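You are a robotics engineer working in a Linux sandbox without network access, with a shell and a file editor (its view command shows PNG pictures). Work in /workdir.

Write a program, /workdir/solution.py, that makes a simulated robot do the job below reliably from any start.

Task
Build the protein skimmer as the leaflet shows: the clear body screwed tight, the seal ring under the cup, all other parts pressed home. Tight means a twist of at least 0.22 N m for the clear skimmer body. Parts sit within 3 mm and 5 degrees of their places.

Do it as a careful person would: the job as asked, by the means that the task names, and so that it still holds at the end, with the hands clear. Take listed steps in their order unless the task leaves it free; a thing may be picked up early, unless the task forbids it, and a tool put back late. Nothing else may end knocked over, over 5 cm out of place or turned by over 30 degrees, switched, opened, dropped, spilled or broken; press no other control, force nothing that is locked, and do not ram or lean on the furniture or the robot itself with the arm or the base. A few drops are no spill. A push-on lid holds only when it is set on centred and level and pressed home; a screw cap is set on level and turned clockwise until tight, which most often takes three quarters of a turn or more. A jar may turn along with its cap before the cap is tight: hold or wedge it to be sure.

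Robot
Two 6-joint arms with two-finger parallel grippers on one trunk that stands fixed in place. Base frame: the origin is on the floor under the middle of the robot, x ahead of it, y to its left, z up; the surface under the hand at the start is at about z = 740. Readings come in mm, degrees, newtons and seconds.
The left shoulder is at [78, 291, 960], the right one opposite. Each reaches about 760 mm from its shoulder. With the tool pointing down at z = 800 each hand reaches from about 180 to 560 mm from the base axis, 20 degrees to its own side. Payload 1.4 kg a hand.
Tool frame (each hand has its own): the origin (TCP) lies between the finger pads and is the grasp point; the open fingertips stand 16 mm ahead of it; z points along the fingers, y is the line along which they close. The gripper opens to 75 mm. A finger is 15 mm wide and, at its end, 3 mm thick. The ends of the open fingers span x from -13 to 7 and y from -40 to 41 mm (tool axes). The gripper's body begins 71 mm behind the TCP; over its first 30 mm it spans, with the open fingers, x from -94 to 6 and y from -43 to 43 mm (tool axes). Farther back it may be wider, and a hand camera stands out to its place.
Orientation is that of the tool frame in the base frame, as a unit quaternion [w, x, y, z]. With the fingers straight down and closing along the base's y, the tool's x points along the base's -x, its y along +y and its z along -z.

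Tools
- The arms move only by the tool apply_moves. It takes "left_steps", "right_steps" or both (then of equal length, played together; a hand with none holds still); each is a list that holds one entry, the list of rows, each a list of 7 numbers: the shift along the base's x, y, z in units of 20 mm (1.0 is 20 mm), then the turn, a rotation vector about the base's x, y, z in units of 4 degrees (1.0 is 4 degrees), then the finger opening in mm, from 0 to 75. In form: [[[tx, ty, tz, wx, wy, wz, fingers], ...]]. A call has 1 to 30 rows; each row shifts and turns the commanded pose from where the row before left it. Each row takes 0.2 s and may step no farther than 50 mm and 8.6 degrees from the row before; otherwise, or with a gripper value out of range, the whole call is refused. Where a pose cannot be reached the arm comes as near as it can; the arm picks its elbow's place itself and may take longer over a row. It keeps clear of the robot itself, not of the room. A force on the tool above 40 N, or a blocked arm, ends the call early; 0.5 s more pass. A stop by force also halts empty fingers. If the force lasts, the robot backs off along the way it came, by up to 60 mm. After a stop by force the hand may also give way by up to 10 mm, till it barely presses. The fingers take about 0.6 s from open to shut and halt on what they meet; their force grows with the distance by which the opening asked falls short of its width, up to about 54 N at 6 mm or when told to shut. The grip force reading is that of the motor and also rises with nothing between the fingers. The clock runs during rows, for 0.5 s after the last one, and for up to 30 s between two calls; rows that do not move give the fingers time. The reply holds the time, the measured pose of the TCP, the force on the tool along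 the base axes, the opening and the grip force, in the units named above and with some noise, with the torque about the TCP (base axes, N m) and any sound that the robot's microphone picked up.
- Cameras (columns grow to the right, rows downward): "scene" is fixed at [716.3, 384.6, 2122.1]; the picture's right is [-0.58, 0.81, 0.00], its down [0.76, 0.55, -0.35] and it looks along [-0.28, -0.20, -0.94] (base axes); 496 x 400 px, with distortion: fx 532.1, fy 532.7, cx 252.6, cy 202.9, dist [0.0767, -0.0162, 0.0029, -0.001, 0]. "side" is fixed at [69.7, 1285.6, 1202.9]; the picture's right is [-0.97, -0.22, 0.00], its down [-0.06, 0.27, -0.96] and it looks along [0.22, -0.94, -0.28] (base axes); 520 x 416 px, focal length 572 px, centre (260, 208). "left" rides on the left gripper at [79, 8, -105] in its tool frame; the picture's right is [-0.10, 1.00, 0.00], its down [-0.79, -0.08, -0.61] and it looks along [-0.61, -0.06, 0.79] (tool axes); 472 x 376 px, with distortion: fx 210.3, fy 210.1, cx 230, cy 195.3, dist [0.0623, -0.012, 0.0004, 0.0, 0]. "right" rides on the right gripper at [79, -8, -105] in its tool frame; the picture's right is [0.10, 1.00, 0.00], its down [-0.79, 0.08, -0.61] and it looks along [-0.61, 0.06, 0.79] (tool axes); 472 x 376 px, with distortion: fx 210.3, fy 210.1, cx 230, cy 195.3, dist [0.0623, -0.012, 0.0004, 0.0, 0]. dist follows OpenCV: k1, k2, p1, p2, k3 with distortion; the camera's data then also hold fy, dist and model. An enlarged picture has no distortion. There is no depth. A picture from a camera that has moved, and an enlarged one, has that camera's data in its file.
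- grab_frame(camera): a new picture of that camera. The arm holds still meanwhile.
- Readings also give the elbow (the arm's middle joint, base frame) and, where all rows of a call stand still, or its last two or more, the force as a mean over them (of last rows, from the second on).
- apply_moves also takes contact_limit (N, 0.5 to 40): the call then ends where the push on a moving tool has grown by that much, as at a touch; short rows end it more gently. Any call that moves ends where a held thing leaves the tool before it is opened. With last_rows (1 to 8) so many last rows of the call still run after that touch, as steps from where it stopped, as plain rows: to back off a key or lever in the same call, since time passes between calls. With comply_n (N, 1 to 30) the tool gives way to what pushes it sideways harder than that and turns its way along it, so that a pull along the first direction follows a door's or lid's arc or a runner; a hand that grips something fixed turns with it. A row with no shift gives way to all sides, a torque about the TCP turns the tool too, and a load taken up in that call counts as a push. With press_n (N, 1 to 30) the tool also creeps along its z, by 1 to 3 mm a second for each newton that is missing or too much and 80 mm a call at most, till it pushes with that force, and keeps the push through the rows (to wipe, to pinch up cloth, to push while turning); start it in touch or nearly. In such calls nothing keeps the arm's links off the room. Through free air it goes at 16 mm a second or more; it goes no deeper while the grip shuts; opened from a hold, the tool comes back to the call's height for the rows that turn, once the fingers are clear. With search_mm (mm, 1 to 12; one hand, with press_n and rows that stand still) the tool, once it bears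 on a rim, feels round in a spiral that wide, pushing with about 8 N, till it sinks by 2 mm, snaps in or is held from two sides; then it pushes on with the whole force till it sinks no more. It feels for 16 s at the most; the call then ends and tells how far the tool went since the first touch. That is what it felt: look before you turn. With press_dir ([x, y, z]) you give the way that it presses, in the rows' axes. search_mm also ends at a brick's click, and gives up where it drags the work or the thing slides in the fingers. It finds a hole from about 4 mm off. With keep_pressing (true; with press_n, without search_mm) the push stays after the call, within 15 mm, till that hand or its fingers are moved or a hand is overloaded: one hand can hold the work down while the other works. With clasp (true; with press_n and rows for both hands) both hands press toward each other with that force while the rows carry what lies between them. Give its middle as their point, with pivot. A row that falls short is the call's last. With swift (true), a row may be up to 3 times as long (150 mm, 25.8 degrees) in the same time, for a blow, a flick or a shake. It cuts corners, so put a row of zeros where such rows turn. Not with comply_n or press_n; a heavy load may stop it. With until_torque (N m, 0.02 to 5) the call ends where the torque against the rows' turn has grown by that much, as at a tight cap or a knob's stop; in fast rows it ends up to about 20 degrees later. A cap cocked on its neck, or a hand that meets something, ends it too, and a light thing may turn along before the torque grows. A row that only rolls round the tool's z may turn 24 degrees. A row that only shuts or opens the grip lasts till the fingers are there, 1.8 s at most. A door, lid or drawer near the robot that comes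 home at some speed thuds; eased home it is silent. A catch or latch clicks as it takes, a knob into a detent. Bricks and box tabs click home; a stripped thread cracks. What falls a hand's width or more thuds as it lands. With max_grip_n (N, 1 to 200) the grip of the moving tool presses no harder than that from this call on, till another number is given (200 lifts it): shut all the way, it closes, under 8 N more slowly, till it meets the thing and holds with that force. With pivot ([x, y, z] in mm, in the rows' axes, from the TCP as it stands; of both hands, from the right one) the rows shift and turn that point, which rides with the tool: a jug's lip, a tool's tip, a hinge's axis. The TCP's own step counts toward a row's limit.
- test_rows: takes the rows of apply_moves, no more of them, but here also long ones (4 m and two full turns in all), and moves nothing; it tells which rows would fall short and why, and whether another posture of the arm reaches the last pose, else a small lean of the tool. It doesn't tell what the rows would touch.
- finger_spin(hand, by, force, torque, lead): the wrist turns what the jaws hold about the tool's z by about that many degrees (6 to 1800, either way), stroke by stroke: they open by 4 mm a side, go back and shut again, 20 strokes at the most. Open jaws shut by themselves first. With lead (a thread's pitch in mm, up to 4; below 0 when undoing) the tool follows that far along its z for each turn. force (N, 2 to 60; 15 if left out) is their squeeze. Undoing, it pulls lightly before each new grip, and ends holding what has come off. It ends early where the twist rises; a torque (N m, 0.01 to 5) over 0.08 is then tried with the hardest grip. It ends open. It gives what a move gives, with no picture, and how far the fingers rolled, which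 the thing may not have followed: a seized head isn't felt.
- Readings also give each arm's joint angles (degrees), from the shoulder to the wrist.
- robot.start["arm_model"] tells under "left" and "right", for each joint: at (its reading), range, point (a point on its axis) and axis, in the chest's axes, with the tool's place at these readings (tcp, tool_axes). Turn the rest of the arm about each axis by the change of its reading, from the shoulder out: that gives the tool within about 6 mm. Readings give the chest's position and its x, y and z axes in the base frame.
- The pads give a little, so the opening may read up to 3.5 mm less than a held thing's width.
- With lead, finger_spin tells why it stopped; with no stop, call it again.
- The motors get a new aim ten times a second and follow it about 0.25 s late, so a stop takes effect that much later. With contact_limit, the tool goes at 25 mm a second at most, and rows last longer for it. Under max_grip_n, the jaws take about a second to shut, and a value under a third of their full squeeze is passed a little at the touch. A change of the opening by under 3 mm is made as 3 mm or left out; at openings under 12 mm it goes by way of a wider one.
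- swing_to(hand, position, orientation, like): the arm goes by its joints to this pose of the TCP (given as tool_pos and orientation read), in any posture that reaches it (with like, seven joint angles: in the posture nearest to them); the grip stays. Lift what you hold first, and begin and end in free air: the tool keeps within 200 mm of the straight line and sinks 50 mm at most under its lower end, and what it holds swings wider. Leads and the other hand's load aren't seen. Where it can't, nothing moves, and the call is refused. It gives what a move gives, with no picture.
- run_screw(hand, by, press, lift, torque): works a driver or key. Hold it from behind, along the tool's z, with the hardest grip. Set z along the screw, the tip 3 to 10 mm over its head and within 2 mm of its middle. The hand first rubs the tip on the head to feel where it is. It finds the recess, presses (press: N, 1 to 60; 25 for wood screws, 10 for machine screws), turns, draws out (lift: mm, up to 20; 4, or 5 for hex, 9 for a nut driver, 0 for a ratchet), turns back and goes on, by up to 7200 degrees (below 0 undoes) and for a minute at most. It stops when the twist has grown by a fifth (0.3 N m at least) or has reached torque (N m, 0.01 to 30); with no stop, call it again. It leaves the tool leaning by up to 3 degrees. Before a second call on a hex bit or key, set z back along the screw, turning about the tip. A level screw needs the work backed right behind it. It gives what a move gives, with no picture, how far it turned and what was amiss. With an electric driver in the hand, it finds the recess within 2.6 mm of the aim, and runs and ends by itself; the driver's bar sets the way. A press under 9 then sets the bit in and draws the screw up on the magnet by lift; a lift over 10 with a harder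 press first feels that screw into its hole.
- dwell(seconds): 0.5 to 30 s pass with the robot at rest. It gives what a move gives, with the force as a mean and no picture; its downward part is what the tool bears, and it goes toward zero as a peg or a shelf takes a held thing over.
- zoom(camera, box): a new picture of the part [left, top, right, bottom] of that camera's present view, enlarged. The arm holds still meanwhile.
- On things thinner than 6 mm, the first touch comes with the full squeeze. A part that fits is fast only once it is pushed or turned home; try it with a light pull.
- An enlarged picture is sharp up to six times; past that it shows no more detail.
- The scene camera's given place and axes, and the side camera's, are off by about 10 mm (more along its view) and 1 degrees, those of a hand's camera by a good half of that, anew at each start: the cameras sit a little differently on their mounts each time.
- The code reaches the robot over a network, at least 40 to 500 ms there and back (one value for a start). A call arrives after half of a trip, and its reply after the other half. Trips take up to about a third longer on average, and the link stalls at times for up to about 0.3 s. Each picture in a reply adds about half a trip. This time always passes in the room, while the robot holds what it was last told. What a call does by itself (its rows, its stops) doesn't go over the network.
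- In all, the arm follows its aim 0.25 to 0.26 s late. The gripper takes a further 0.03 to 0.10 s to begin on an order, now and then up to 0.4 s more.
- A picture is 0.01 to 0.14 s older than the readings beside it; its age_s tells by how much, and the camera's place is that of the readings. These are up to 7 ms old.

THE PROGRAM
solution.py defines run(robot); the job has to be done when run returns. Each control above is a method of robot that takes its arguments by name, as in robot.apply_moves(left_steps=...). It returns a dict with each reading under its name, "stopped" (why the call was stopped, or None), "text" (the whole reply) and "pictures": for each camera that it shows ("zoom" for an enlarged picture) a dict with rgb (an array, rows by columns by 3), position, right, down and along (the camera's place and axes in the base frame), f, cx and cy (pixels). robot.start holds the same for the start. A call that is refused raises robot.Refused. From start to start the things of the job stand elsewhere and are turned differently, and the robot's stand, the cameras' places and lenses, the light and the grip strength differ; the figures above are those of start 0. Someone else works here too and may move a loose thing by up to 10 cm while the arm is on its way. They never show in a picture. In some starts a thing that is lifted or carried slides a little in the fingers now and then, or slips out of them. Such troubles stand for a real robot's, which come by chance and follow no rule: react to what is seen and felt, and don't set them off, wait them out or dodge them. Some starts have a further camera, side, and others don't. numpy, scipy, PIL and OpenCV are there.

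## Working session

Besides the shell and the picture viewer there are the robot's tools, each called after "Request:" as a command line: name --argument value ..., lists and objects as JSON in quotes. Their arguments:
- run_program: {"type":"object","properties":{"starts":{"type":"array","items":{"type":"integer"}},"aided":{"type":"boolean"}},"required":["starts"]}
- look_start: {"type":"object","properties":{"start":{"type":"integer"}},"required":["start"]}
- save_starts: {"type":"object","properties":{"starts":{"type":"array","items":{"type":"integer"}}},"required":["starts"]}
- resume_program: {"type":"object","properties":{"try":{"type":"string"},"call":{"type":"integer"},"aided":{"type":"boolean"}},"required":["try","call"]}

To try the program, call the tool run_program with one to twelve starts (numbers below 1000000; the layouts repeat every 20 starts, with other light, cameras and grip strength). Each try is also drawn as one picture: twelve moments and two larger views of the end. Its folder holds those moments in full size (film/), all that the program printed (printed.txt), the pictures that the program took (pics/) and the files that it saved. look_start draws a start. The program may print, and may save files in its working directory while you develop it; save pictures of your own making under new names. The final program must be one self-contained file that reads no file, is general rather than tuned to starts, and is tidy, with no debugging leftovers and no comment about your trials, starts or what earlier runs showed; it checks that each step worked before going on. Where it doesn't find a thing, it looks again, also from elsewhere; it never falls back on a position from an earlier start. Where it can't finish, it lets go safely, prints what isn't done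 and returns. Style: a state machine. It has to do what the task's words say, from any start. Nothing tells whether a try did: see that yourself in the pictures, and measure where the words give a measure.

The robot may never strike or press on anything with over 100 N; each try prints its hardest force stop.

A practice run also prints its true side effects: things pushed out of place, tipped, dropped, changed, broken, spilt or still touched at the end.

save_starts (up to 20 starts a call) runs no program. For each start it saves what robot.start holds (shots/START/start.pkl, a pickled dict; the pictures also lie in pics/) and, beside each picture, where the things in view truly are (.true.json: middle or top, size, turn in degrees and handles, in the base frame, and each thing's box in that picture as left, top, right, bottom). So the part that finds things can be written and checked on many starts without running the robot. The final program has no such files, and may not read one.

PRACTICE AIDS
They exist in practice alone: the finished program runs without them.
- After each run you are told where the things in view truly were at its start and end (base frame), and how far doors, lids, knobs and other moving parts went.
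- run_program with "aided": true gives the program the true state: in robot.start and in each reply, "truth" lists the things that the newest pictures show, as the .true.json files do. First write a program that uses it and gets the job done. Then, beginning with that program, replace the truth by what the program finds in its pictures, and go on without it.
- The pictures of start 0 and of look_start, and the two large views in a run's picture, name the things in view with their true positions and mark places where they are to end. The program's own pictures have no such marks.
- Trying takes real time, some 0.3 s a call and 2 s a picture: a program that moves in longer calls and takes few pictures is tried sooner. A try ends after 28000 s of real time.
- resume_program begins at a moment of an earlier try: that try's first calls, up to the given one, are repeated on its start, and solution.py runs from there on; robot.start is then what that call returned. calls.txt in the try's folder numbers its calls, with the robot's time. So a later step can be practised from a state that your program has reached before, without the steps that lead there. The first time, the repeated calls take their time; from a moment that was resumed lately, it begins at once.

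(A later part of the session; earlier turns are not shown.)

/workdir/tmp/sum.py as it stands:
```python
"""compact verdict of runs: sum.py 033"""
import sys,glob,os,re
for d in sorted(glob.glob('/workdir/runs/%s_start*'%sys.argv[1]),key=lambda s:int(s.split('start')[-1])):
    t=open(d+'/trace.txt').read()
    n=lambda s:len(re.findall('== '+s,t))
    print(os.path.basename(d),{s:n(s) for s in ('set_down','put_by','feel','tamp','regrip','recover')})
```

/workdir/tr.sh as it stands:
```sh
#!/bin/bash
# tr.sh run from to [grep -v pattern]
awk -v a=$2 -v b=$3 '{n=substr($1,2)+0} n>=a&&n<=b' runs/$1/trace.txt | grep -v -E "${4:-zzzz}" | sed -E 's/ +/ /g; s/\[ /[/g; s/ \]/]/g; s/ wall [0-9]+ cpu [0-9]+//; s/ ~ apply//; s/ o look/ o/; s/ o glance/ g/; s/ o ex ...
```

View /workdir/runs/037_start36/film.png

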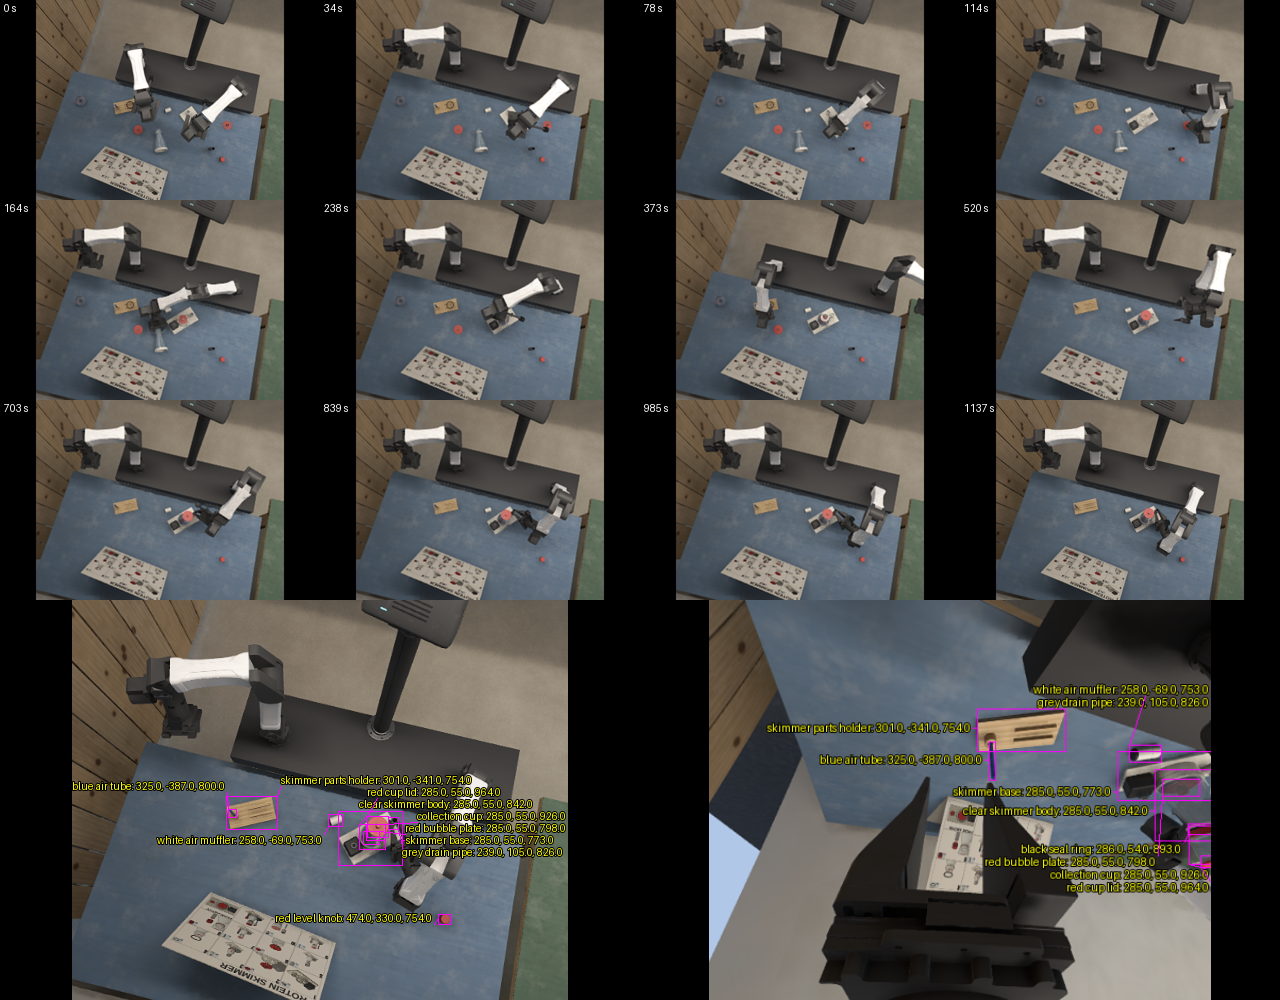

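```bash
cd /workdir && ./tr.sh 037_start36 380 475 | cut -c1-190; grep -v -E "^\s|Traceback|^Refused|^$" runs/037_start36/printed.txt | head -20
```

```text
[380] l 8 [251.2 89.8 895.2] F [0.9 1.3 1.3] M [-0.02 0.05 -0.06] w 19 53  m [0.68 19.88 0.17]
[381] o left base 0.89/5/183/1.9; pipe 0.86/1/190/0.7
[382] o right base 0.95/1/174/0.4; pipe 0.78/1/52/0.5
[383] l 8 [250.1 89.1 895.1] F [-0.5 0.6 -0.3] M [0.03 0 -0.04] w 19 52.80  m [0.65 19.14 0.27]
[384] o left base 0.94/1/215/0.5; pipe 0.86/1/192/0.5
[385] o right base 0.95/1/174/0.2; pipe 0.82/2/60/0.7
[385] truth [254, 92, 845] 0 133 [787, 902] base [301, 43, 773] 133 0
[385] == press pipe left [0.6 19.56 0.4]
[386] l 14 [250.2 88.8 877.3] F [0.5 0.4 3.1] M [-0.01 0.12 -0.06] w 19 52.80  m [0.41 1.84 0.04]
[387] l 2 [249.3 88.6 876.6] F [-0.2 0.6 5.3] M [0.02 0 -0.01] w 19 52.90  m [0.97 1.14 0.19]
[388] l 3 [248.6 88.3 875.7] F [-0.4 2 11.9] M [0.03 0.11 -0.02] w 19 52.90  m [1.91 0.25 0.3]
[389] l 3 [249.1 89.7 874.9] F [-2.3 1.8 17.8] M [0.05 0.04 0.05] w 19 53  m [2.3 -0.52 0.71]
[390] l 3 [246.2 90.9 872] F [0.9 -0.6 23.7] M [0.07 0.19 0.09] w 19 53.10 {'heard': 'snap'} ["left hand out of reach, approached as far as the arm can: row 3 (row 3: the arm would meet the 
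[390] press: the left arm was stopped: out of reach
[390] truth [255, 92, 826] 0 134 [769, 884] base [301, 43, 773] 133 0
[390] == recover pipe left [5.95 -3.38 0.99]
[391] ~ swing l 0 [249.5 88.9 876.7] F [2 -0.5 -1.6] M [0.08 0.09 0.07] w 19 53.30  m [0.19 1.22 0.19]
[392] l 2 [248.4 88.1 876.9] F [1.6 -1 -0.9] M [0.01 -0.06 0] w 36.90 0  m [0.19 1.22 0.19]
[393] l 8 [238.9 85.8 927.2] F [0.8 1.4 -1.5] M [-0.04 0.05 -0.07] w 36.90 0.10  m [0.19 1.22 0.19]
[393] truth [255, 92, 826] 0 134 [769, 884] base [301, 43, 773] 133 0
[393] == survey pipe left [0.19 1.22 0.19]
[394] l 26 [149.2 516.8 1020.4] F [0.6 -1.4 -4] M [0.08 0.04 0.04] w 36.90 0  m [0.19 1.22 0.19]
[395] r 16 [150.1 -517.5 1017] F [0.8 0.7 -1.3] M [-0.04 -0.01 -0.04] w 74.90 0.10 
[396] x scene leaflet 0.96/2/277/5.3
[397] x scene base 0.92/0/365/2.5
[398] x scene holder 0.88/0/275/3.3
[399] x scene tube 0.92/0/90/0.1
[400] x scene muffler 0.95/0/102/1.2
[401] x scene knob 0.91/0/90/2.3
[402] x scene pipe 0.98/0/39/0.5
[402] truth [255, 92, 826] 0 134 [769, 884] base [301, 43, 773] 133 0
[402] == explore pipe left [0.06 1.23 0.18]
[402] truth [255, 92, 826] 0 134 [769, 884] base [301, 43, 773] 133 0
[402] == choose pipe left [0.06 1.23 0.18]
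[402] == reach pipe right [0.06 1.23 0.18]
[403] r 28 [245.8 103.7 973.8] F [-0.8 -6.8 -2.3] M [0.01 -0.03 -0.03] w 36.90 0.10  m [0.06 1.23 0.18]
[404] g right base 0.83/0/55/0.7; lid 0.90/0/84/0.8; pipe 0.70/0/30/0.4; 
[405] o right pipe 0.91/2/115/1.2
[406] r 1 [242.2 104 926.8] F [1 2.3 1.7] M [-0.09 0.1 0.07] w 36.90 0  m [1.01 0.74 0.57]
[407] o right pipe 0.90/1/145/0.8
[408] r 8 [245.7 103.5 906.6] F [-0.9 -1.7 1] M [0.01 0.08 -0.04] w 36.90 0  m [0.52 0.52 0.34]
[409] o right pipe 0.88/12/170/2.3
[410] r 8 [250.5 101.6 885.3] F [-0.4 0.4 0.5] M [-0.03 0.02 -0.05] w 36.90 0.10  m [0.42 0.59 0.26]
[410] == close_in pipe right [0.42 0.59 0.26]
[411] r 8 [250.9 101.6 881.7] F [0.4 -1.3 1.3] M [0 0.06 0] w 36.90 0  m [0.42 0.59 0.26]
[412] o right pipe 0.85/0/201/0.4
[412] truth [255, 92, 826] 0 134 [769, 884] base [301, 43, 773] 133 0
[412] == grasp pipe right [0.29 0.65 0.19]
[413] r 2 [251.3 102 881.9] F [-0.4 -0.1 1.3] M [-0.07 0.01 0] w 19 53  m [0.29 0.65 0.19]
[413] truth [255, 92, 826] 0 134 [769, 884] base [301, 43, 773] 133 0
[413] == press pipe right [0.65 0.65 0.24]
[414] r 1 [251.1 101.5 881.7] F [-2.1 -2.1 0.4] M [-0.05 0.02 0.02] w 19 53.70  m [0.2 0.47 0.08]
[415] r 2 [250.2 102 880.6] F [-2.6 -2.6 5] M [0.11 -0.12 0.02] w 19 52.50  m [1.55 -0.64 0.28]
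[416] r 3 [249.2 102.6 879.6] F [-1 1.8 14.4] M [0.03 0.17 0.03] w 19 53.10  m [2.81 -1.66 0.38]
[417] r 3 [248.5 102.2 879.1] F [1.1 3.8 15.7] M [-0.07 0.06 0.04] w 19 52.60  m [3.67 -2.14 0.55]
[418] r 3 [248.2 102.2 878.6] F [-0.3 1.6 18.9] M [0.02 0.02 0.09] w 19 52.80 ["right hand out of reach, approached as far as the arm can: row 2 (row 2: the arm would meet the robot's body; 
[418] press: the right arm was stopped: out of reach
[418] truth [255, 93, 826] 0 135 [769, 884] base [301, 43, 773] 133 0
[418] == recover pipe right [4.2 -2.65 0.7]
[419] ~ swing r 0 [249.9 103.1 882] F [1 4.3 2.1] M [0.19 0.03 0.09] w 19 53  m [1.48 0.68 0.18]
[420] r 2 [250.2 102.9 881.9] F [-0.5 0.5 0.4] M [-0.01 0.03 -0.01] w 36.90 0.10  m [1.48 0.68 0.18]
[421] r 8 [243.8 102.4 926.9] F [0.4 -1.2 -1.3] M [0.03 0.02 0.04] w 36.90 0.10  m [1.48 0.68 0.18]
[421] truth [255, 92, 826] 0 136 [769, 884] base [301, 43, 773] 133 0
[421] == survey pipe right [1.48 0.68 0.18]
[422] r 30 [258.8 -518.9 1031.8] F [2.6 -2.5 2.1] M [-0.06 0.04 -0.03] w 36.90 0.10  m [1.48 0.68 0.18]
[423] r 5 [149.2 -520.9 1019.7] F [1 -3 2.3] M [-0.03 0.07 -0.03] w 36.90 0.10  m [1.48 0.68 0.18]
[424] x scene leaflet 0.96/1/277/5.0
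[425] x scene base 0.92/0/364/2.5
[426] x scene holder 0.88/0/280/3.8
[427] x scene tube 0.92/0/90/0.1
[428] x scene muffler 0.96/0/102/1.2
[429] x scene knob 0.91/0/90/2.2
[430] x scene pipe 0.97/0/39/1.5
[430] truth [255, 92, 826] 0 136 [769, 884] base [301, 43, 773] 133 0
[430] == explore pipe right [0.98 0.68 0.3]
[430] truth [255, 92, 826] 0 136 [769, 884] base [301, 43, 773] 133 0
[430] == choose pipe right [0.98 0.68 0.3]
[430] == reach pipe left [0.98 0.68 0.3]
[431] l 14 [257.9 97.7 968.7] F [-0.2 0.1 0.5] M [0.01 0.01 -0.04] w 36.90 0  m [0.98 0.68 0.3]
[432] g left base 0.92/0/86/0.9; body 0.87/0/19/0.1; pipe 0.79/0/29/0.3; lid 1/0/85/0.6; cup 0.96/0/25/0.2; muffler 0.63/0/24/0.2; 
[433] o left pipe 0.90/1/108/1.1
[434] l 4 [258.6 97.6 926.3] F [-2.3 3.5 -0.7] M [-0.04 0.01 -0.04] w 36.90 0  m [1.02 0.19 0.24]
[435] o left pipe 0.94/1/153/0.6
[436] l 8 [256.2 93.9 904.2] F [0.5 0.8 0.6] M [-0.01 -0.02 -0.02] w 36.90 0  m [1.01 0.09 0.23]
[437] l 8 [256.7 95.8 899] F [0.7 0 1.7] M [0 0.04 -0.02] w 36.90 0.20  m [1.01 0.09 0.23]
[438] o left pipe 0.89/0/197/0.7
[439] l 7 [255.9 91.8 879.7] F [0.2 0 1.7] M [-0.02 0.01 -0.05] w 36.90 0.10  m [0.88 0.18 0.18]
[439] == close_in pipe left [0.88 0.18 0.18]
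[440] l 8 [256.2 91.9 874.4] F [-0.9 1.1 0.8] M [0 0.05 0] w 36.90 0.10  m [0.88 0.18 0.18]
[441] o left pipe 0.85/0/197/0.3
[441] truth [255, 92, 826] 0 136 [769, 884] base [301, 43, 773] 133 0
[441] == grasp pipe left [0.83 0.21 0.16]
[442] l 2 [256.3 91.8 874.4] F [0.4 1.2 1] M [-0.03 -0.14 0.08] w 19 52.80  m [0.83 0.21 0.16]
[442] truth [255, 92, 826] 0 136 [769, 884] base [301, 43, 773] 133 0
[442] == press pipe left [0.97 0.21 0.18]
[443] l 1 [256.3 91.8 874.4] F [-0.1 -0.1 0.8] M [-0.1 -0.1 0.08] w 19 52.70  m [0.97 0.21 0.18]
[444] l 2 [256.5 92.4 873.7] F [0.4 0.5 7.5] M [0.09 0.03 0.04] w 19 52.80  m [1.81 -0.49 0.41]
[445] l 3 [256.5 93.4 872.8] F [2.9 -1.8 13.4] M [0.38 0.25 0.01] w 19 53.20  m [3.22 -1.39 0.66]
[446] l 3 [256 93.7 872.2] F [-0.3 0.3 19.2] M [0.21 0.12 0.05] w 19 53.20  m [3.75 -1.99 0.74]
[447] l 3 [252.8 95.3 867.7] F [-0.2 -0.7 23.1] M [0.09 0.29 -0.02] w 19 52.90 
[447] truth [254, 92, 826] 0 137 [768, 883] base [301, 43, 773] 133 0
[447] == feel pipe left [8.19 -6.35 1.47]
[448] l 2 [256.9 93 873.4] F [-2.4 1 6.7] M [0.33 0.07 0.06] w 19 52.90  m [0.96 -0.79 0.32]
[449] l 3 [259.1 101.5 872] F [-3.4 -5.4 7] M [0.34 0.36 -0.02] w 19 53.40  m [4.3 -0.62 7.6]
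[450] ~ swing l 0 [258.6 99.2 874] F [-2.9 -2.4 -2] M [0.28 0.26 -0.11] w 19 52.80  m [7.82 1.54 8.25]
[450] truth [255, 96, 827] 2 142 [769, 885] base [302, 45, 776] 134 2
[450] == press pipe left [0.03 0.61 4.34]
[451] l 9 [254.5 91.9 873.1] F [-1.7 2.4 -2.8] M [-0.34 0.05 -0.05] w 18.70 52.90  m [3.96 -0.87 0.65]
[452] l 2 [254.9 92.8 871.8] F [-4.9 4.2 4.4] M [-0.34 -0.46 0.09] w 18.70 53  m [4.3 -2.17 0.73]
[453] l 3 [254.3 93.2 871] F [-3.1 2.2 10.9] M [-0.06 -0.08 -0.05] w 18.70 52.60  m [4.96 -2.98 0.73]
[454] l 3 [255.6 94.8 870.6] F [-3.1 -0.2 15.2] M [-0.13 -0.13 0.07] w 18.70 52.60  m [5.87 -3.31 0.91]
[454] truth [252, 92, 826] 0 142 [768, 883] base [300, 44, 773] 134 0
[454] == feel pipe left [5.87 -3.31 0.91]
[455] l 2 [254.6 91.9 872.5] F [-4.8 3.3 -0.1] M [-0.11 -0.2 0.06] w 18.70 52.90  m [3.87 -1.45 0.59]
[456] l 3 [256.1 102.2 870.5] F [-3.9 -6.1 8.5] M [0.34 0.4 0.02] w 18.50 52.50  m [7.08 -1.56 9.02]
[457] ~ swing l 0 [255.7 100 872.6] F [1.1 -2.5 0.7] M [0.41 0.28 -0.06] w 18.50 52.70 
[457] truth [252, 96, 827] 2 147 [769, 885] base [300, 45, 777] 135 2
[457] == press pipe left [0.07 -0.53 4.78]
[458] l 10 [254.7 90.8 874.7] F [-3.4 2.9 -0.9] M [-0.46 -0.07 -0.03] w 18.50 52.50  m [2.12 0.96 0.78]
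[459] l 2 [254.5 94.5 871.6] F [-0.9 1.1 0.5] M [-0.49 0.01 -0.07] w 18.50 52.90  m [6.37 -2.14 1.37]
[459] truth [252, 93, 826] 0 147 [768, 883] base [300, 45, 773] 134 0
[459] == feel pipe left [6.37 -2.14 1.37]
[460] l 1 [254.6 93.8 871.4] F [-1.1 3.7 5.3] M [0.27 -0.14 -0.02] w 18.50 52.90  m [4.8 -2.35 0.89]
[461] l 3 [257.5 103 869.3] F [-3 -5.4 7.1] M [0.16 0.39 -0.08] w 18.50 52.90  m [4.9 -2.48 8.68]
[462] ~ swing l 0 [256.9 100.7 871.5] F [-2.4 -1.8 0.1] M [0.25 0.18 -0.13] w 18.50 53.50 
[462] truth [253, 96, 827] 2 147 [769, 885] base [300, 46, 775] 134 2
[462] == press pipe left [0.07 -0.86 5.35]
[463] l 11 [252.8 90.3 876] F [-2.6 3.5 -1.2] M [-0.5 -0.13 -0.01] w 18.50 53.50  m [2.48 2.62 0.57]
[464] l 2 [252.7 94.6 871.5] F [-2.4 2.4 2.1] M [-0.57 -0.13 0] w 18.50 52.70  m [7.16 -1.72 1.6]
[464] truth [250, 94, 827] 1 148 [769, 885] base [298, 45, 774] 134 1
[464] == feel pipe left [7.16 -1.72 1.6]
[465] l 1 [252.3 94.3 871.3] F [-2.6 3.2 0.4] M [-0.13 -0.32 0.12] w 18.50 52.40  m [6.04 -1.94 1.03]
[466] l 3 [253.7 102.3 868.8] F [-3.9 -6.4 8.3] M [0.25 0.33 0.01] w 18.50 53.20  m [6.49 -2.75 8.21]
[467] ~ swing l 0 [253.5 100.4 871.1] F [0.1 -2.3 -1.6] M [0.36 0.19 -0.14] w 18.50 53.30 
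[467] truth [250, 95, 828] 3 147 [770, 886] base [297, 45, 776] 136 3
[467] == press pipe left [0.15 -0.82 4.92]
[468] l 10 [250.9 92.1 874.2] F [-2.1 4.2 -1.7] M [-0.49 -0.19 0.03] w 18.50 53  m [1.54 1.47 0.61]
[469] l 2 [250.7 94.5 871.4] F [-0.4 1.6 -1.1] M [-0.6 -0.09 -0.05] w 18.50 53.50  m [5.79 -1.3 1.27]
[469] truth [248, 93, 828] 1 147 [770, 885] base [296, 46, 774] 135 1
[469] == feel pipe left [5.79 -1.3 1.27]
[470] l 1 [251 94 871.6] F [-3.7 3.4 0.1] M [-0.27 -0.16 -0.04] w 18.50 52.70  m [4.5 -1.06 0.81]
[471] l 3 [249.7 95.1 866.8] F [-1.1 -4.1 7.4] M [0.31 0.03 -0.07] w 18.70 52.70 
[472] ~ swing l 0 [248.6 93.4 868.5] F [0 -0.8 -0.4] M [0.15 -0.08 0.02] w 18.70 52.80 
[472] truth [246, 90, 826] 0 144 [768, 883] base [295, 43, 773] 137 0
[472] == press pipe left [0.12 -4.13 1.36]
[473] l 4 [249.3 91.2 871.4] F [0.1 0.9 -5.4] M [-0.4 -0.03 -0.06] w 18.70 53  m [0.16 -1.29 0.35]
[474] l 2 [248.8 93.3 868.5] F [-4.3 1.3 1.2] M [-0.55 -0.27 0.09] w 18.70 53.10  m [3.88 -4.09 0.97]
[475] l 3 [248.7 93.8 866.3] F [-3.4 3.8 12.3] M [-0.1 -0.39 0.04] w 18.70 52.50  m [5.06 -6.23 1.48]
[475] truth [246, 90, 826] 0 144 [768, 883] base [295, 44, 773] 137 0
[475] == feel pipe left [5.06 -6.23 1.48]
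[390] press: the left arm was stopped: out of reach
[418] press: the right arm was stopped: out of reach
[579] feel: it found no way there; nothing moved
[579] recover: it found no way there; nothing moved
[579] recover: it found no way there; nothing moved
[579] recover: it found no way there; nothing moved
[579] recover: it found no way there; nothing moved
[579] recover: it found no way there; nothing moved
[579] recover: it found no way there; nothing moved
[579] recover: it found no way there; nothing moved
[579] recover: it found no way there; nothing moved
[583] Not fitted: pipe, knob, tube, muffler
wall 1823 cpu 68 calls 583
```

```bash
cd /workdir && grep -h -o "out of reach, approached.*" runs/03[3-7]_start*/trace.txt | cut -c1-260; cat src/i_plan.py
```

```text
out of reach, approached as far as the arm can: row 3 (row 3: the arm would meet the robot's body; short by 3.0 mm and 0.0 degrees)"]
out of reach, approached as far as the arm can: row 3 (row 3: the arm would meet the robot's body; short by 4.0 mm and 1.0 degrees)"]
out of reach, approached as far as the arm can: row 2 (row 2: the arm would meet the robot's body; short by 9.0 mm and 1.0 degrees)"]
out of reach, approached as far as the arm can: row 1 (row 1: joint 4 at its end (1 is at the shoulder); short by 21.0 mm and 8.0 degrees)']
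out of reach, approached as far as the arm can: row 1 (row 1: joint 4 at its end (1 is at the shoulder); short by 21.0 mm and 8.0 degrees)']
out of reach, approached as far as the arm can: row 1 (row 1: joint 4 at its end (1 is at the shoulder); short by 21.0 mm and 8.0 degrees)']
out of reach, approached as far as the arm can: row 1 (row 1: joint 4 at its end (1 is at the shoulder); short by 19.0 mm and 6.0 degrees)']
# ------------------------------------------------------------------ planning

PINCH = vec(0, 0, 10.5)  # the middle of the finger pads


class Grasp(NamedTuple):
    """Where a part can be pinched."""
    height: float  # on its axis
    width: float  # of what lies between the pads
    shallow: float = 0.0  # how much nearer to the fingertips than the middle of the pads
    dip: float = 0.0  # how much deeper the fingertips then go, unless they meet what the part lies on
    out: float = 0.0  # how far off the axis, for a part that is taken by its wall
    x: float = 0.0  # where that axis is in the part
    makeshift: bool = False  # good only for moving the part about on the table

    @property
    def opening(self):
        return min(75.0, self.width + 17)

    def hold(self, turn, lean=0.0, sign=1):
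        """The tool's pose in the part's frame."""
        pinch = pose(self.x * EX + self.height * EZ) @ spin(2, turn) @ pose(np.multiply.outer(sign * self.out, EY))
        return pinch @ spin(1, math.pi - lean) @ pose(-PINCH - EZ * self.shallow)


class Seat(NamedTuple):
    """Where a part goes. Heights are those of its origin in the frame of the part that takes it."""
    onto: str
    x: float
    home: float
    mouth: float  # where the two first meet
    clear: float  # where it has passed all that it goes over
    radius: float  # of the joint
    drop: float = 0.0  # how far above home it is let go


GRASPS = {
    "base": [Grasp(44, 20), Grasp(37, 28, x=DRAIN_X, makeshift=True), Grasp(60, 18, x=PUMP_X, makeshift=True)],
    "plate": [Grasp(17, 18), Grasp(18.5, 18)],
    "body": [Grasp(130.5, 38), Grasp(132, 38), Grasp(102, 48, makeshift=True), Grasp(78, 55, makeshift=True),
             Grasp(4.5, 4.7, shallow=3, out=36.6, makeshift=True)],
    "ring": [Grasp(2, 4.6, shallow=7.5, dip=3, out=22)],
    "cup": [Grasp(46, 59)],
    "lid": [Grasp(22.5, 13), Grasp(24, 13)],
    "pipe": [Grasp(98, 20)],
    "knob": [Grasp(14, 28), Grasp(18, 28)],
    "tube": [Grasp(80, 7.8, shallow=5, dip=1.5)],
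    "muffler": [Grasp(27, 26, shallow=3), Grasp(21, 26, shallow=3.5, makeshift=True)],
}
COLLAR = Grasp(116.5, 49)  # round the collar on the body's neck, which carries the ring
SEATS = {"plate": Seat("base", 0, 48, 62, 62, 5), "body": Seat("base", 0, 34, 45, 68, 34),
         "ring": Seat("body", 0, 117, 135, 135, 19, 24), "cup": Seat("body", 0, 121, 135, 135, 19),
         "lid": Seat("cup", 0, 55, 61.6, 61.6, 26), "pipe": Seat("base", DRAIN_X, 28, 44, 44, 10),
         "knob": Seat("pipe", 0, 99, 114.4, 114.4, 10), "tube": Seat("base", PUMP_X, 50, 66, 66, 4),
         "muffler": Seat("tube", 0, 86, 100, 100, 4)}
BACK_OFF, LEAST_BACK_OFF, LIFT, HOVER = 45.0, 18.0, 40.0, 16.0


class Move(NamedTuple):
    """An arm takes a part with its tool at `hold` in the part's frame, and brings it to `goal`, or else home."""
    side: str
    grasp: Grasp
    hold: np.ndarray
    goal: Optional[np.ndarray]


def backed(T, distance):
    return T @ pose((0, 0, -distance))


def upright(T):
    """The same pose of a round thing, with its y level."""
    return T if T[2, 2] > 0.99 else pose(T[:3, 3]) @ spin(2, azimuth(T[:3, 2])) @ spin(1, angle_between(T[:3, 2], EZ))


def home_pose(name, base):
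    """Where a part belongs if the base stands at a pose."""
    if name == "base":
        return base
    return home_pose(SEATS[name].onto, base) @ pose((SEATS[name].x, 0, SEATS[name].home))


class Planner:
    """Chooses grasps, places and ways that the arms can manage without touching anything."""

    def __init__(self, parts, arms):
        self.parts, self.arms = parts, arms
        self.near_edge = 300.0
        self.mishaps = []  # tool poses at which something has gone wrong

    def obstacles(self, *without):
        return [TRUNK] + [part for part in self.parts.values()
                          if part.known and part.name not in without and not isinstance(part.parent, Linkage)]

    def other(self, arm):
        return self.arms["right" if arm.side == "left" else "left"]

    @staticmethod
    def gaps(arm, q, things, opening=None, laden=True, most=60.0):
        """The room that an arm has at each of some joint readings, to the things and to the table."""
        centres, radii = arm.balls(q, opening, laden)
        radii = radii + 4 * (radii > 12.6)
        turret = (norm(centres - SHOULDER[arm.side]) - radii)[..., :-Arm.LINK_BALLS].min(-1) - 85
        return np.minimum(clearance(centres, radii, things, most), turret), (centres[..., 2] - radii).min(-1) - TABLE

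    def effort(self, arm, tools, things, grasp, rise):
        """How awkward each tool pose is to come to, along the fingers and from above; infinite if it can't be."""
        costs = np.full(len(tools), np.inf)
        q = arm.linkage.solve(np.stack([tools, backed(tools, BACK_OFF / 2), backed(tools, BACK_OFF),
                                        shifted(tools, EZ * rise)], 1))
        room = joint_room(q).min(1) / DEG
        fine = np.flatnonzero(room > 2.5)
        if len(fine):
            around, under = (g.min(1) for g in self.gaps(arm, q[fine], things, grasp.opening, False, 16))
            around = np.minimum(around, self.gaps(arm, q[fine, 0], things, grasp.width, False, 16)[0] + 1)
            cost = (np.maximum(10 - room[fine], 0) / 5) ** 2 + (np.maximum(16 - around, 0) / 7) ** 2 \
                + ((q[fine, 0, 4:] / (100 * DEG)) ** 2).sum(1) * 0.5 + 5 * np.maximum(0.3 - under, 0)
            costs[fine] = np.where((around > 2.5) & (under > -3), cost, np.inf)
        return costs

    def misgivings(self, tools):
        """What speaks against tool poses besides the effort: jaws that are not level, and mishaps nearby."""
        return 20 * tools[:, 2, 1] ** 2 + sum(3.0 * (gap(tools, T)[0] < 50) * (gap(tools, T)[1] < 25 * DEG)
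                                              for T in self.mishaps)

    def stances(self, name, T, things, fitting=False):
        """The ways to hold a part that is at T: for each arm and kind of hold, the cost and the best hold."""
        found, rise, leans, turns = {}, LIFT, range(-170, 181, 10), range(0, 360, 15)
        if name == "ring" and not fitting and T[2, 3] > TABLE + 10:  # the fingers close between the holder's rails
            turns, things = (90, 270), [thing for thing in things if thing is not self.parts["holder"]]
        if fitting:
            seat = SEATS[name]
            T, rise = shifted(T, seat.drop * EZ), seat.clear - seat.home + HOVER
            leans = [0] if name == "body" else range(-50, 51, 10)
        for rank, grasp in enumerate(GRASPS[name]):
            if fitting and grasp.makeshift:
                continue
            kinds = np.array(list(itertools.product(leans, (1, -1) if grasp.out else (1,), turns)))
            tools = (upright(T) if name in ROUND else T) @ grasp.hold(kinds[:, 2] * DEG, kinds[:, 0] * DEG, kinds[:, 1])
            sound = (tools[:, 2, 2] < (0.2 if name == "body" else -0.4)) & (np.abs(tools[:, 2, 1]) < 0.72)
            hand = hand_balls(round(grasp.width + 5))
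            sound[sound] = clearance(at(tools[sound], hand[:, :3]), hand[:, 3], [Thing(SHAPES[name], T)], 2) > 1.2
            kinds, tools = kinds[sound], tools[sound]
            steep = np.arccos(-tools[:, 2, 2].clip(-1, 1)) / ((22 if fitting else 45) * DEG)
            extra = steep ** 2 + self.misgivings(tools) + 0.2 * rank + 1.5 * grasp.makeshift
            for arm in self.arms.values():
                costs = self.effort(arm, tools, things, grasp, rise) + extra
                for k in np.argsort(costs)[:np.isfinite(costs).sum()]:
                    kind = (arm.side, grasp, *kinds[k, :2 if name in ROUND else 3])
                    found.setdefault(kind, (costs[k], inv(T) @ tools[k]))
        return found

    def stages(self, name, things):
        """Poses in which a part can rest at roomy spots: some in easy reach of each arm, some in reach of both."""
        grid = np.stack(np.meshgrid(np.arange(max(self.near_edge + 55, 260), 560, 25), np.arange(-475.0, 480, 25)), -1)
        grid = grid.reshape(-1, 2)
        column = np.stack([np.c_[grid, np.full(len(grid), TABLE + z)] for z in (8, 50, 100)], 1)
        room = np.minimum(clearance(column, 0.0, things, 120), grid[:, 0] - self.near_edge + 30)
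        left, right = (norm(grid - shoulder[:2]) for shoulder in SHOULDER.values())
        spots = []
        for far in (np.abs(left - 320), np.abs(right - 320), np.maximum(left, right) - 380) * 2:
            merit = room - 0.35 * far - sum(200 * (norm(grid - spot) < 70) for spot in spots)
            spots.append(grid[np.where(room > 45, merit, merit - 500).argmax()])
        poses = [resting(name, slant, yaw * DEG, spot) for spot in spots
                 for slant in RESTS[name] if slant < 120
                 for yaw in (range(0, 360, 30) if slant or name not in ROUND else (0,))]
        return [T for T in poses if clearance(at(T, skin(name)[:, :3]), 2.0, things) > 18]

    def next_move(self, name):
        """The first move of the cheapest series of moves that brings a part home."""
        part, things = self.parts[name], self.obstacles(name)
        home = self.stances(name, home_pose(name, self.parts["base"].T), things, fitting=True)
        starts = self.stances(name, part.T, things)

        def link(here, there):
            shared = [key for key in here if key in there]
            return min(((3 + here[key][0] + there[key][0], key) for key in shared), default=(np.inf, None))

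        best, key = link(starts, home)
        goal = None
        if best > 7:
            stages = self.stages(name, self.obstacles(name))
            ways = [self.stances(name, T, things) for T in stages]
            rolls = [3.0 * (T[2, 2] < 0.9) for T in stages]
            remaining = [roll + link(way, home)[0] for way, roll in zip(ways, rolls)]
            for _ in range(2):
                onward = sorted(range(len(ways)), key=remaining.__getitem__)[:30]
                remaining = [min([remaining[i]] + [rolls[i] + link(way, ways[k])[0] + remaining[k] for k in onward])
                             for i, way in enumerate(ways)]
            for T, way, rest in zip(stages, ways, remaining):
                cost, first = link(starts, way)
                if cost + rest < best:
                    best, key, goal = cost + rest, first, T
        if key is None:
            raise Trouble(f"there is no way to bring the {name} home")
        self.cost = best
        return Move(*key[:2], starts[key][1], goal)

    def lay_by(self, arm, grasp):
        """A move that sets the held part down as it is held."""
        stages = self.stages(arm.held.name, self.obstacles())
        costs = [self.placing(arm, grasp, T, LIFT)[0] + 3.0 * (T[2, 2] < 0.9) for T in stages]
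        if min(costs, default=np.inf) == np.inf:
            raise Trouble(f"there is no place to set the {arm.held.name} down")
        return Move(arm.side, grasp, inv(arm.held.local), stages[np.argmin(costs)])

    def site_cost(self, site, names):
        """How awkward it is to take these parts, and to fit them, with the base at a site."""
        cost = 0.0
        built = [Thing(SHAPES[name], home_pose(name, site)) for name in ["base", *SEATS] if name not in names]
        for k, name in enumerate(names):
            things = self.obstacles(*(n for n in ["base", *SEATS] if n not in names[k + 1:])) + built
            homes = self.stances(name, home_pose(name, site), things, fitting=True)
            starts = self.stances(name, self.parts[name].T, things)
            direct = min((starts[key][0] + homes[key][0] for key in starts if key in homes), default=np.inf)
            staged = 5 + sum(min((c for c, _ in ways.values()), default=50) for ways in (starts, homes))
            cost += min(direct, staged)
            built.append(Thing(SHAPES[name], home_pose(name, site)))
        return cost

    def base_move(self, names):
        """A move that brings the base to where these parts can be fitted more easily, if that is worth it."""
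        base, things = self.parts["base"], self.obstacles("base")
        sites = np.array([standing(x, y, yaw=yaw * DEG) for x in range(270, 480, 15) for y in range(-200, 201, 20)
                          for yaw in range(0, 360, 15)])
        shell = at(sites, skin("base")[::2, :3])
        inside = shell[..., 0].min(1) > self.near_edge + 15
        sites, shell = sites[inside], shell[inside]
        room = clearance(shell, 0.0, things)
        reach = np.array([norm(sites[:, :2, 3] - shoulder[:2]) for shoulder in SHOULDER.values()])
        rough = (np.maximum(reach - 390, 0) ** 2).sum(0) / 2500 + (np.maximum(reach.min(0) - 390, 0) / 20) ** 2 \
            + ((60 - room) / 25) ** 2 + 1.5 * (1 - sites[:, 1, 0])
        starts = self.stances("base", base.T, things)
        best, move, tried = self.site_cost(base.T, names) - 3, None, []
        for site in sites[np.argsort(np.where(room > 14, rough, np.inf))[:min(300, (room > 14).sum())]]:
            if any(gap(site, other)[0] < 45 and gap(site, other)[1] < 40 * DEG for other in tried):
                continue
            tried.append(site)
            ends = self.stances("base", site, things)
            cost, key = min(((starts[key][0] + ends[key][0], key) for key in starts if key in ends), default=(99, None))
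            cost += self.site_cost(site, names) if key else np.inf
            if cost < best:
                best, move = cost, Move(*key[:2], starts[key][1], site)
            if len(tried) >= (6 if best < 60 else 20):
                break
        self.cost = best
        return move

    def placing(self, arm, grasp, goal, rise):
        """The cost and the best tool pose to bring the held part to a goal; a round part may be spun for it."""
        part = arm.held
        turns = np.arange(0, 360, 5) * DEG if part.name in ROUND else np.zeros(1)
        tools = shifted(goal, arm.overhang * EZ) @ spin(2, turns) @ inv(part.local)
        costs = self.effort(arm, tools, self.obstacles(), grasp, rise) + self.misgivings(tools)
        return costs.min(), tools[costs.argmin()]

    def sweep(self, arm, tool, seat, step):
        """Tool poses, a step apart, as far as the arm can turn about a seat's axis; half a turn at most."""
        tools = seat @ spin(2, np.arange(0, math.pi / abs(step)) * step) @ inv(seat) @ tool
        q, lifted = arm.linkage.solve(np.array([tools, backed(tools, LEAST_BACK_OFF)]))
        around = self.gaps(arm, q, self.obstacles("body", "plate"), GRASPS["body"][0].opening, False)[0]
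        room = np.min([joint_room(q) / DEG - 5, joint_room(lifted) / DEG - 2, around - 10], 0)
        jumps = np.abs(np.diff(q, axis=0)).max(1) > 4 * abs(step)
        return tools[:1 + np.r_[jumps | (room[1:] < 0) & (room[1:] <= room[:-1]), True].argmax()]

    def astride(self, jaws):
        """A move that brings the fingers round the body's collar, closing as nearly along a direction as may be."""
        turns, leans = np.array(list(itertools.product(range(0, 360, 15), range(-20, 21, 10)))).T * DEG
        holds = COLLAR.hold(turns, leans)
        tools = self.parts["body"].T @ holds
        extra = (leans / (15 * DEG)) ** 2 - 8 * (tools[:, :3, 1] @ jaws) ** 2
        costs = np.array([self.effort(arm, tools, self.obstacles("body", "ring"), COLLAR, LIFT) + extra
                          for arm in self.arms.values()])
        if costs.min() == np.inf:
            raise Trouble("no hand can reach the body's neck")
        side, k = np.unravel_index(costs.argmin(), costs.shape)
        return Move(list(self.arms)[side], COLLAR, holds[k], None)

    def way_out(self, arm):
        """A tool pose close by that gets an arm clear, if there is one: back along the fingers, or up with a load."""
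        tools = [shifted(arm.T, LIFT * EZ), backed(arm.T, BACK_OFF)][::1 if arm.held else -1]
        tools = np.array(tools + [blend(arm.T, T, 0.5) for T in tools])
        q = arm.linkage.solve(tools)
        things = self.obstacles() + [self.other(arm).bulk()]
        least = min(20, *self.gaps(arm, arm.q, things))
        fine = (joint_room(q) > DEG) & (np.minimum(*self.gaps(arm, q, things)) > least)
        return tools[fine.argmax()] if fine.any() else None

    def lookout(self, arm, point, marks, worker_q):
        """Joint readings from which an arm's camera sees marks around a point, across the working camera's view."""
        worker = self.other(arm)
        busy = [worker.bulk(q) for q in worker_q]
        bearing, rise, distance, skew = np.array(list(itertools.product(
            np.arange(0, 360, 15) * DEG, vec(14, 26, 40) * DEG, (220, 290, 380), vec(-25, 0, 25) * DEG))).T
        eyes = point + distance[:, None] * (heading(bearing) * np.cos(rise)[:, None] + EZ * np.sin(rise)[:, None])
        mount = vec(79, 0, -105)
        q = arm.linkage.solve(tool_pose(eyes, bearing + math.pi + skew, 72 * DEG - rise) @ pose(-mount))
        fine = np.flatnonzero(joint_room(q) > 4 * DEG)
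        around, under = self.gaps(arm, q[fine], self.obstacles() + busy, 75)
        fine = fine[np.minimum(around, under) > 35]
        own = at(worker.linkage.chain(worker_q[0])[0], mount) - point
        costs = 2 * np.cos(bearing - azimuth(own)) ** 2 + distance / 200 + rise + np.abs(skew)
        fingers = Thing(worker.fingers.shape, worker.linkage.chain(worker_q[0])[0])
        centres, radii = worker.balls(worker_q[0], laden=False)
        hiding = self.obstacles() + [fingers, Thing([Balls(centres[radii > 12.6], radii[radii > 12.6])], np.eye(4))]
        fine = fine[np.argsort(costs[fine])[:60]]
        for k in fine:
            costs[k] += 8 * np.mean(cast(hiding, eyes[k], unit(marks - eyes[k]))[0] < norm(marks - eyes[k]) - 2)
        return q[fine[np.argsort(costs[fine])[:3]]]

    def route(self, arm, goal):
        """Joint readings by way of which an arm comes to a goal with room to spare."""
        things = self.obstacles() + [self.other(arm).bulk()]
        ends = np.array([arm.q, goal])
        nodes = list(ends)
        at_ends = np.minimum(*self.gaps(arm, ends, things))
        for q, room in zip(ends, at_ends):
            T = arm.linkage.chain(q)[0]
            inward = unit((SHOULDER[arm.side] - T[:3, 3]) * LEVEL)
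            nodes += [arm.linkage.solve(shifted(T, EZ * up + inward * back))
                      for up, back in ((50, 0), (110, 0), (40, 90), (120, 80), (200, 50), (220, 150))]
            if room < 30:
                aside = shifted(T, 35 * heading(np.arange(0, 360, 45) * DEG) + 10 * EZ)
                postures = arm.linkage.solve(aside)
                k = np.argmax(self.gaps(arm, postures, things)[0] - 100 * (joint_room(postures) < 2 * DEG))
                nodes += [arm.linkage.solve(shifted(aside[k], EZ * up)) for up in (0, 60, 140)]
        for yaw in np.linspace(*ends[:, 0], 4):
            nodes += [arm.linkage.solve(tool_pose(SHOULDER[arm.side] + heading(yaw) * out + EZ * up, yaw, lean * DEG))
                      for out, up, lean in ((200, 40, 0), (260, 140, 25), (380, 190, 55))]
        nodes = np.array(nodes)
        nodes[2:] = nodes[2:].clip(JOINT_LOW + 5 * DEG, JOINT_HIGH - 5 * DEG)
        apart = norm((nodes[:, None] - nodes) * vec(420, 420, 360, 240, 190, 90))

        def price(a, b):
            q = np.linspace(nodes[a], nodes[b], 2 + int(apart[a, b] / 18))
            room = np.minimum(*self.gaps(arm, q, things))
            from_ends = norm((q[:, None] - ends) * vec(420, 420, 360, 240, 190, 90))
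            wanted = np.minimum((at_ends - 3 + 0.1 * from_ends).min(1), 24)
            if (room < np.minimum(wanted, 10)).any():
                return np.inf
            toll = 1 + (np.maximum(45 - room, 0) / 15) ** 2
            if arm.held:  # a load is best kept low and over the table
                x, _, z = at(arm.linkage.chain(q)[0], arm.held.local[:3, 3]).T
                toll += (np.maximum(self.near_edge + 60 - x, 0) / 30) ** 2 + ((z - TABLE) / 150) ** 2
            return 40 + 80 * np.maximum(wanted - room, 0).max() + apart[a, b] * toll.mean()

        queue, done = [(0.0, 0.0, [0], True)], set()
        while queue:
            _, spent, path, priced = heapq.heappop(queue)
            node = path[-1]
            if node in done:
                continue
            if not priced:
                spent += price(path[-2], node)
                if np.isfinite(spent):
                    heapq.heappush(queue, (spent + apart[node, 1], spent, path, True))
            elif node == 1:
                return nodes[path[1:]]
            else:
                done.add(node)
                for onward in set(range(len(nodes))) - done:
                    guess = spent + 40 + apart[node, onward] + apart[onward, 1]
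                    heapq.heappush(queue, (guess, spent, path + [onward], False))
        raise Trouble(f"there is no free way for the {arm.side} arm")
```

```bash
cd /workdir && cat src/c_shapes.py && python3 tmp/sum.py 037
```

```text
# ------------------------------------------------------------------ the parts
# Each round part has its origin in the middle of the end that goes down, and z along its axis.

PUMP_X, DRAIN_X = -66.1, 68.1
IN_HOLDER = {"ring": (-30, 0, 19), "tube": (52, 0, 10)}

SHAPES = {
    "base": [
        box(WHITE, (-92, -49.8, 0), (92, 49.8, 12.2), 2.2),
        Lathe(WHITE, [(0, 12.2), (39, 12.2), (39, 33.4), (33.5, 33.4), (33.5, 43.8), (32.2, 45.1), (30.2, 45.1),
                      (30.2, 33.7), (9.8, 33.7), (9.8, 48), (5, 48), (5, 60.8), (3.6, 62.2), (0, 62.2)]),
        Lathe(WHITE, [(0, 12.2), (14, 12.2), (14, 44.1), (11.7, 44.1), (10.4, 42.7), (10.4, 28), (0, 28)],
              pose((DRAIN_X, 0, 0))),
        Lathe(WHITE, [(0, 34), (10, 34), (10, 55), (0, 55)], pose((0, 0, 23)) @ spin(1, 90 * DEG), fitted=False),
        box(BLACK, (-90, -24.9, 12), (-42.2, 24.9, 50.1), 4.4),
        Lathe(GREY, [(0, 50.2), (9, 50.2), (9, 66), (5.45, 66), (4.25, 64.7), (4.25, 51), (0, 51)],
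              pose((PUMP_X, 0, 0)))],
    "holder": [
        box(WOOD, (-75, -38, 0), (75, 38, 10)),
        box(WOOD, (-63, 9, 10), (3, 14.5, 19), fitted=False),
        box(WOOD, (-63, -14.5, 10), (3, -9, 19), fitted=False),
        Lathe(WOOD, [(5.3, 10), (11.7, 10), (11.7, 28), (5.3, 28)], pose(IN_HOLDER["tube"] * LEVEL))],
    "leaflet": [
        Block(WHITE, [(x, y, z) for x in (-210, 210) for y, z in ((-96.3, 0), (-96.3, 2), (52, 266), (54, 265))]),
        box(WHITE, (-210, -94, 0), (210, 97.5, 2))],
    "plate": [Lathe(RED, [(5.3, 0), (27, 0), (28, 1.2), (28, 4), (9, 4), (9, 20), (5.3, 20)])],
    "body": [
        Lathe(WHITE, [(34.3, 0), (39, 0), (39, 12.7), (34.3, 12.7)]),
        Lathe(WHITE, [(19, 112), (24.5, 112), (24.5, 117), (19, 117)]),
        Lathe(CLEAR, [(0, 12.7), (37.3, 12.7), (37.3, 42), (19.1, 100), (18.3, 112), (18.3, 135), (0, 135)])],
    "ring": [Lathe(BLACK, [(22 + 2.1 * math.sin(a), 2 - 2.1 * math.cos(a))
                           for a in np.arange(22.5, 360, 45) * DEG])],
    "cup": [
        Lathe(RED, [(18.6, 0), (24.1, 0), (24.1, 14.5), (18.6, 14.5)]),
        Lathe(MILKY, [(0, 14.5), (29.5, 14.5), (29.5, 61.6), (26.45, 61.6), (26.45, 17.5), (0, 17.5)])],
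    "lid": [Lathe(RED, [(0, 0), (25.6, 0), (25.6, 6.6), (29.5, 6.6), (29.5, 9.3), (6.5, 9.3), (6.5, 26), (0, 26)])],
    "pipe": [
        Lathe(GREY, [(7.5, 0), (10, 0), (10, 115), (7.5, 115)]),
        Lathe(BLACK, [(0, 0), (7.5, 0), (7.5, 115), (0, 115)], fitted=False)],
    "knob": [Lathe(RED, [(10.3, 0.6), (14, 0.6), (14, 25.3), (12.5, 26.8), (0, 26.8), (0, 16), (10.3, 16)])],
    "tube": [Lathe(BLUE, [(2, 0), (3.9, 0), (3.9, 100), (2, 100)])],
    "muffler": [
        Lathe(WHITE, [(4.3, 14), (4.3, 1.2), (5.5, 0), (11.5, 0), (13, 1.5), (13, 38.1), (0, 38.1), (0, 14)]),
        Lathe(BLACK, [(0, 38.1), (13, 38.1), (13, 40.6), (11.6, 42), (0, 42)])],
}

# The slants of the axis, in degrees from upright, at which a thing can rest on the table; the usual one first.
RESTS = {"base": (0,), "holder": (0,), "leaflet": (0,), "plate": (0, 140, 180), "body": (99.7, 0), "ring": (0,),
         "cup": (0, 95, 180), "lid": (0, 144, 180), "pipe": (0, 90), "knob": (0, 90, 180), "tube": (90,),
         "muffler": (90, 0, 180)}
WEIGHTS = {"base": 6.5, "body": 1.7}  # N; the other parts hardly weigh an arm down
ROUND = [name for name, shape in SHAPES.items() if all(isinstance(solid, Lathe) for solid in shape)]


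def profile(name):
    return np.vstack([solid.a for solid in SHAPES[name]])


def middle(name):
    return EZ * (profile(name)[:, 1].max() / 2 if name in ROUND else 20.0)


def resting(name, slant, yaw=0.0, spot=(0.0, 0.0)):
    """The pose of a thing that rests on the table with its middle over a spot."""
    T = spin(2, yaw) @ spin(1, slant * DEG)
    lowest = (profile(name) @ vec(-abs(T[2, 0]), T[2, 2])).min() if slant else 0.0
    return shifted(T, vec(*spot, TABLE - lowest) - at(T, middle(name)) * LEVEL)


FINGER_END = [(-5, 0, 18.5), (7, 0, 18.5)]  # its corners in the tool's frame, as they touch things


def finger_shape(opening):
    shape = [box(FINGER, (-94, -48, -101), (6, 48, -66), fitted=False)]
    for sign in (1, -1):
        tip, knee, root, rail = ([(x, sign * (opening / 2 + y), z) for x in xs for y in ys] for z, xs, ys in (
            (16, (-5.2, 6.7), (-0.4, 2.3)), (-9, (-26.5, 6.3), (0.05, 7)),
            (-50, (-66.5, 6.5), (3.5, 23.8)), (-68, (-100, 6.5), (3.5, 24.5))))
        shape += [Block(FINGER, tip + knee, rounded=True), Block(FINGER, knee + root, rounded=True),
                  Block(FINGER, root + rail, fitted=False)]
    return shape


@functools.cache
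def hand_balls(opening):
    """Spheres (x, y, z, radius) in the tool's frame that fill the fingers, the gripper and the camera."""
    balls = [(x, y, -83, 17) for x in (-88, -62, -36, -10) for y in (-30, 0, 30)]
    balls += [(-44, 0, z, 32) for z in (-115, -145, -175, -190)]
    balls += [(x, 0, -127, 13) for x in (0, 22, 44, 66)] + [(88, 0, -122, 27)]
    for z, flare, thick in ((17.1, -6, 2.8), (13, -8, 3.2), (8, -12, 4), (0, -19, 5.3), (-9, -26.5, 7), (-19, -36, 11),
                            (-32, -49, 16.5), (-47, -64, 23), (-62, -92, 25)):
        r = thick / 2
        across = np.linspace(flare + r, 6.6 - r, 2 + int((6.6 - flare - thick) / max(7.0, thick)))
        balls += [(x, sign * (opening / 2 + r), z, r) for x in across for sign in (1, -1)]
    return np.array(balls + [(-102, sign * (opening / 2 + 14), -63, 6.5) for sign in (1, -1)])


@functools.cache
def skin(name):
    """Small spheres strewn over the edges of a part's hull."""
    points = Thing(SHAPES[name], None).corners()
    ends = points[ConvexHull(points).simplices]
    strewn = np.vstack([ends + s * (np.roll(ends, 1, 1) - ends) for s in np.arange(0, 1, 0.1)]).reshape(-1, 3)
    strewn = strewn[np.unique(np.round(strewn / 11), axis=0, return_index=True)[1]]
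    return np.c_[strewn, np.full(len(strewn), 2.0)]


TRUNK = Thing([box(BLACK, (-80, -445, 800), (165, 445, 866), fitted=False),
               box(BLACK, (-80, -50, 866), (30, 50, 1300), fitted=False)], np.eye(4))
037_start23 {'set_down': 2, 'put_by': 0, 'feel': 0, 'tamp': 1, 'regrip': 3, 'recover': 0}
037_start26 {'set_down': 2, 'put_by': 0, 'feel': 0, 'tamp': 0, 'regrip': 3, 'recover': 0}
037_start27 {'set_down': 3, 'put_by': 0, 'feel': 0, 'tamp': 0, 'regrip': 3, 'recover': 0}
037_start28 {'set_down': 3, 'put_by': 0, 'feel': 0, 'tamp': 0, 'regrip': 4, 'recover': 0}
037_start32 {'set_down': 6, 'put_by': 0, 'feel': 0, 'tamp': 0, 'regrip': 7, 'recover': 1}
037_start33 {'set_down': 2, 'put_by': 0, 'feel': 0, 'tamp': 0, 'regrip': 9, 'recover': 0}
037_start34 {'set_down': 1, 'put_by': 0, 'feel': 0, 'tamp': 0, 'regrip': 3, 'recover': 0}
037_start35 {'set_down': 3, 'put_by': 0, 'feel': 0, 'tamp': 0, 'regrip': 3, 'recover': 1}
037_start36 {'set_down': 5, 'put_by': 3, 'feel': 23, 'tamp': 0, 'regrip': 3, 'recover': 11}
037_start37 {'set_down': 5, 'put_by': 0, 'feel': 0, 'tamp': 0, 'regrip': 3, 'recover': 1}
037_start38 {'set_down': 5, 'put_by': 0, 'feel': 0, 'tamp': 0, 'regrip': 3, 'recover': 0}
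037_start39 {'set_down': 4, 'put_by': 0, 'feel': 0, 'tamp': 0, 'regrip': 3, 'recover': 0}
```

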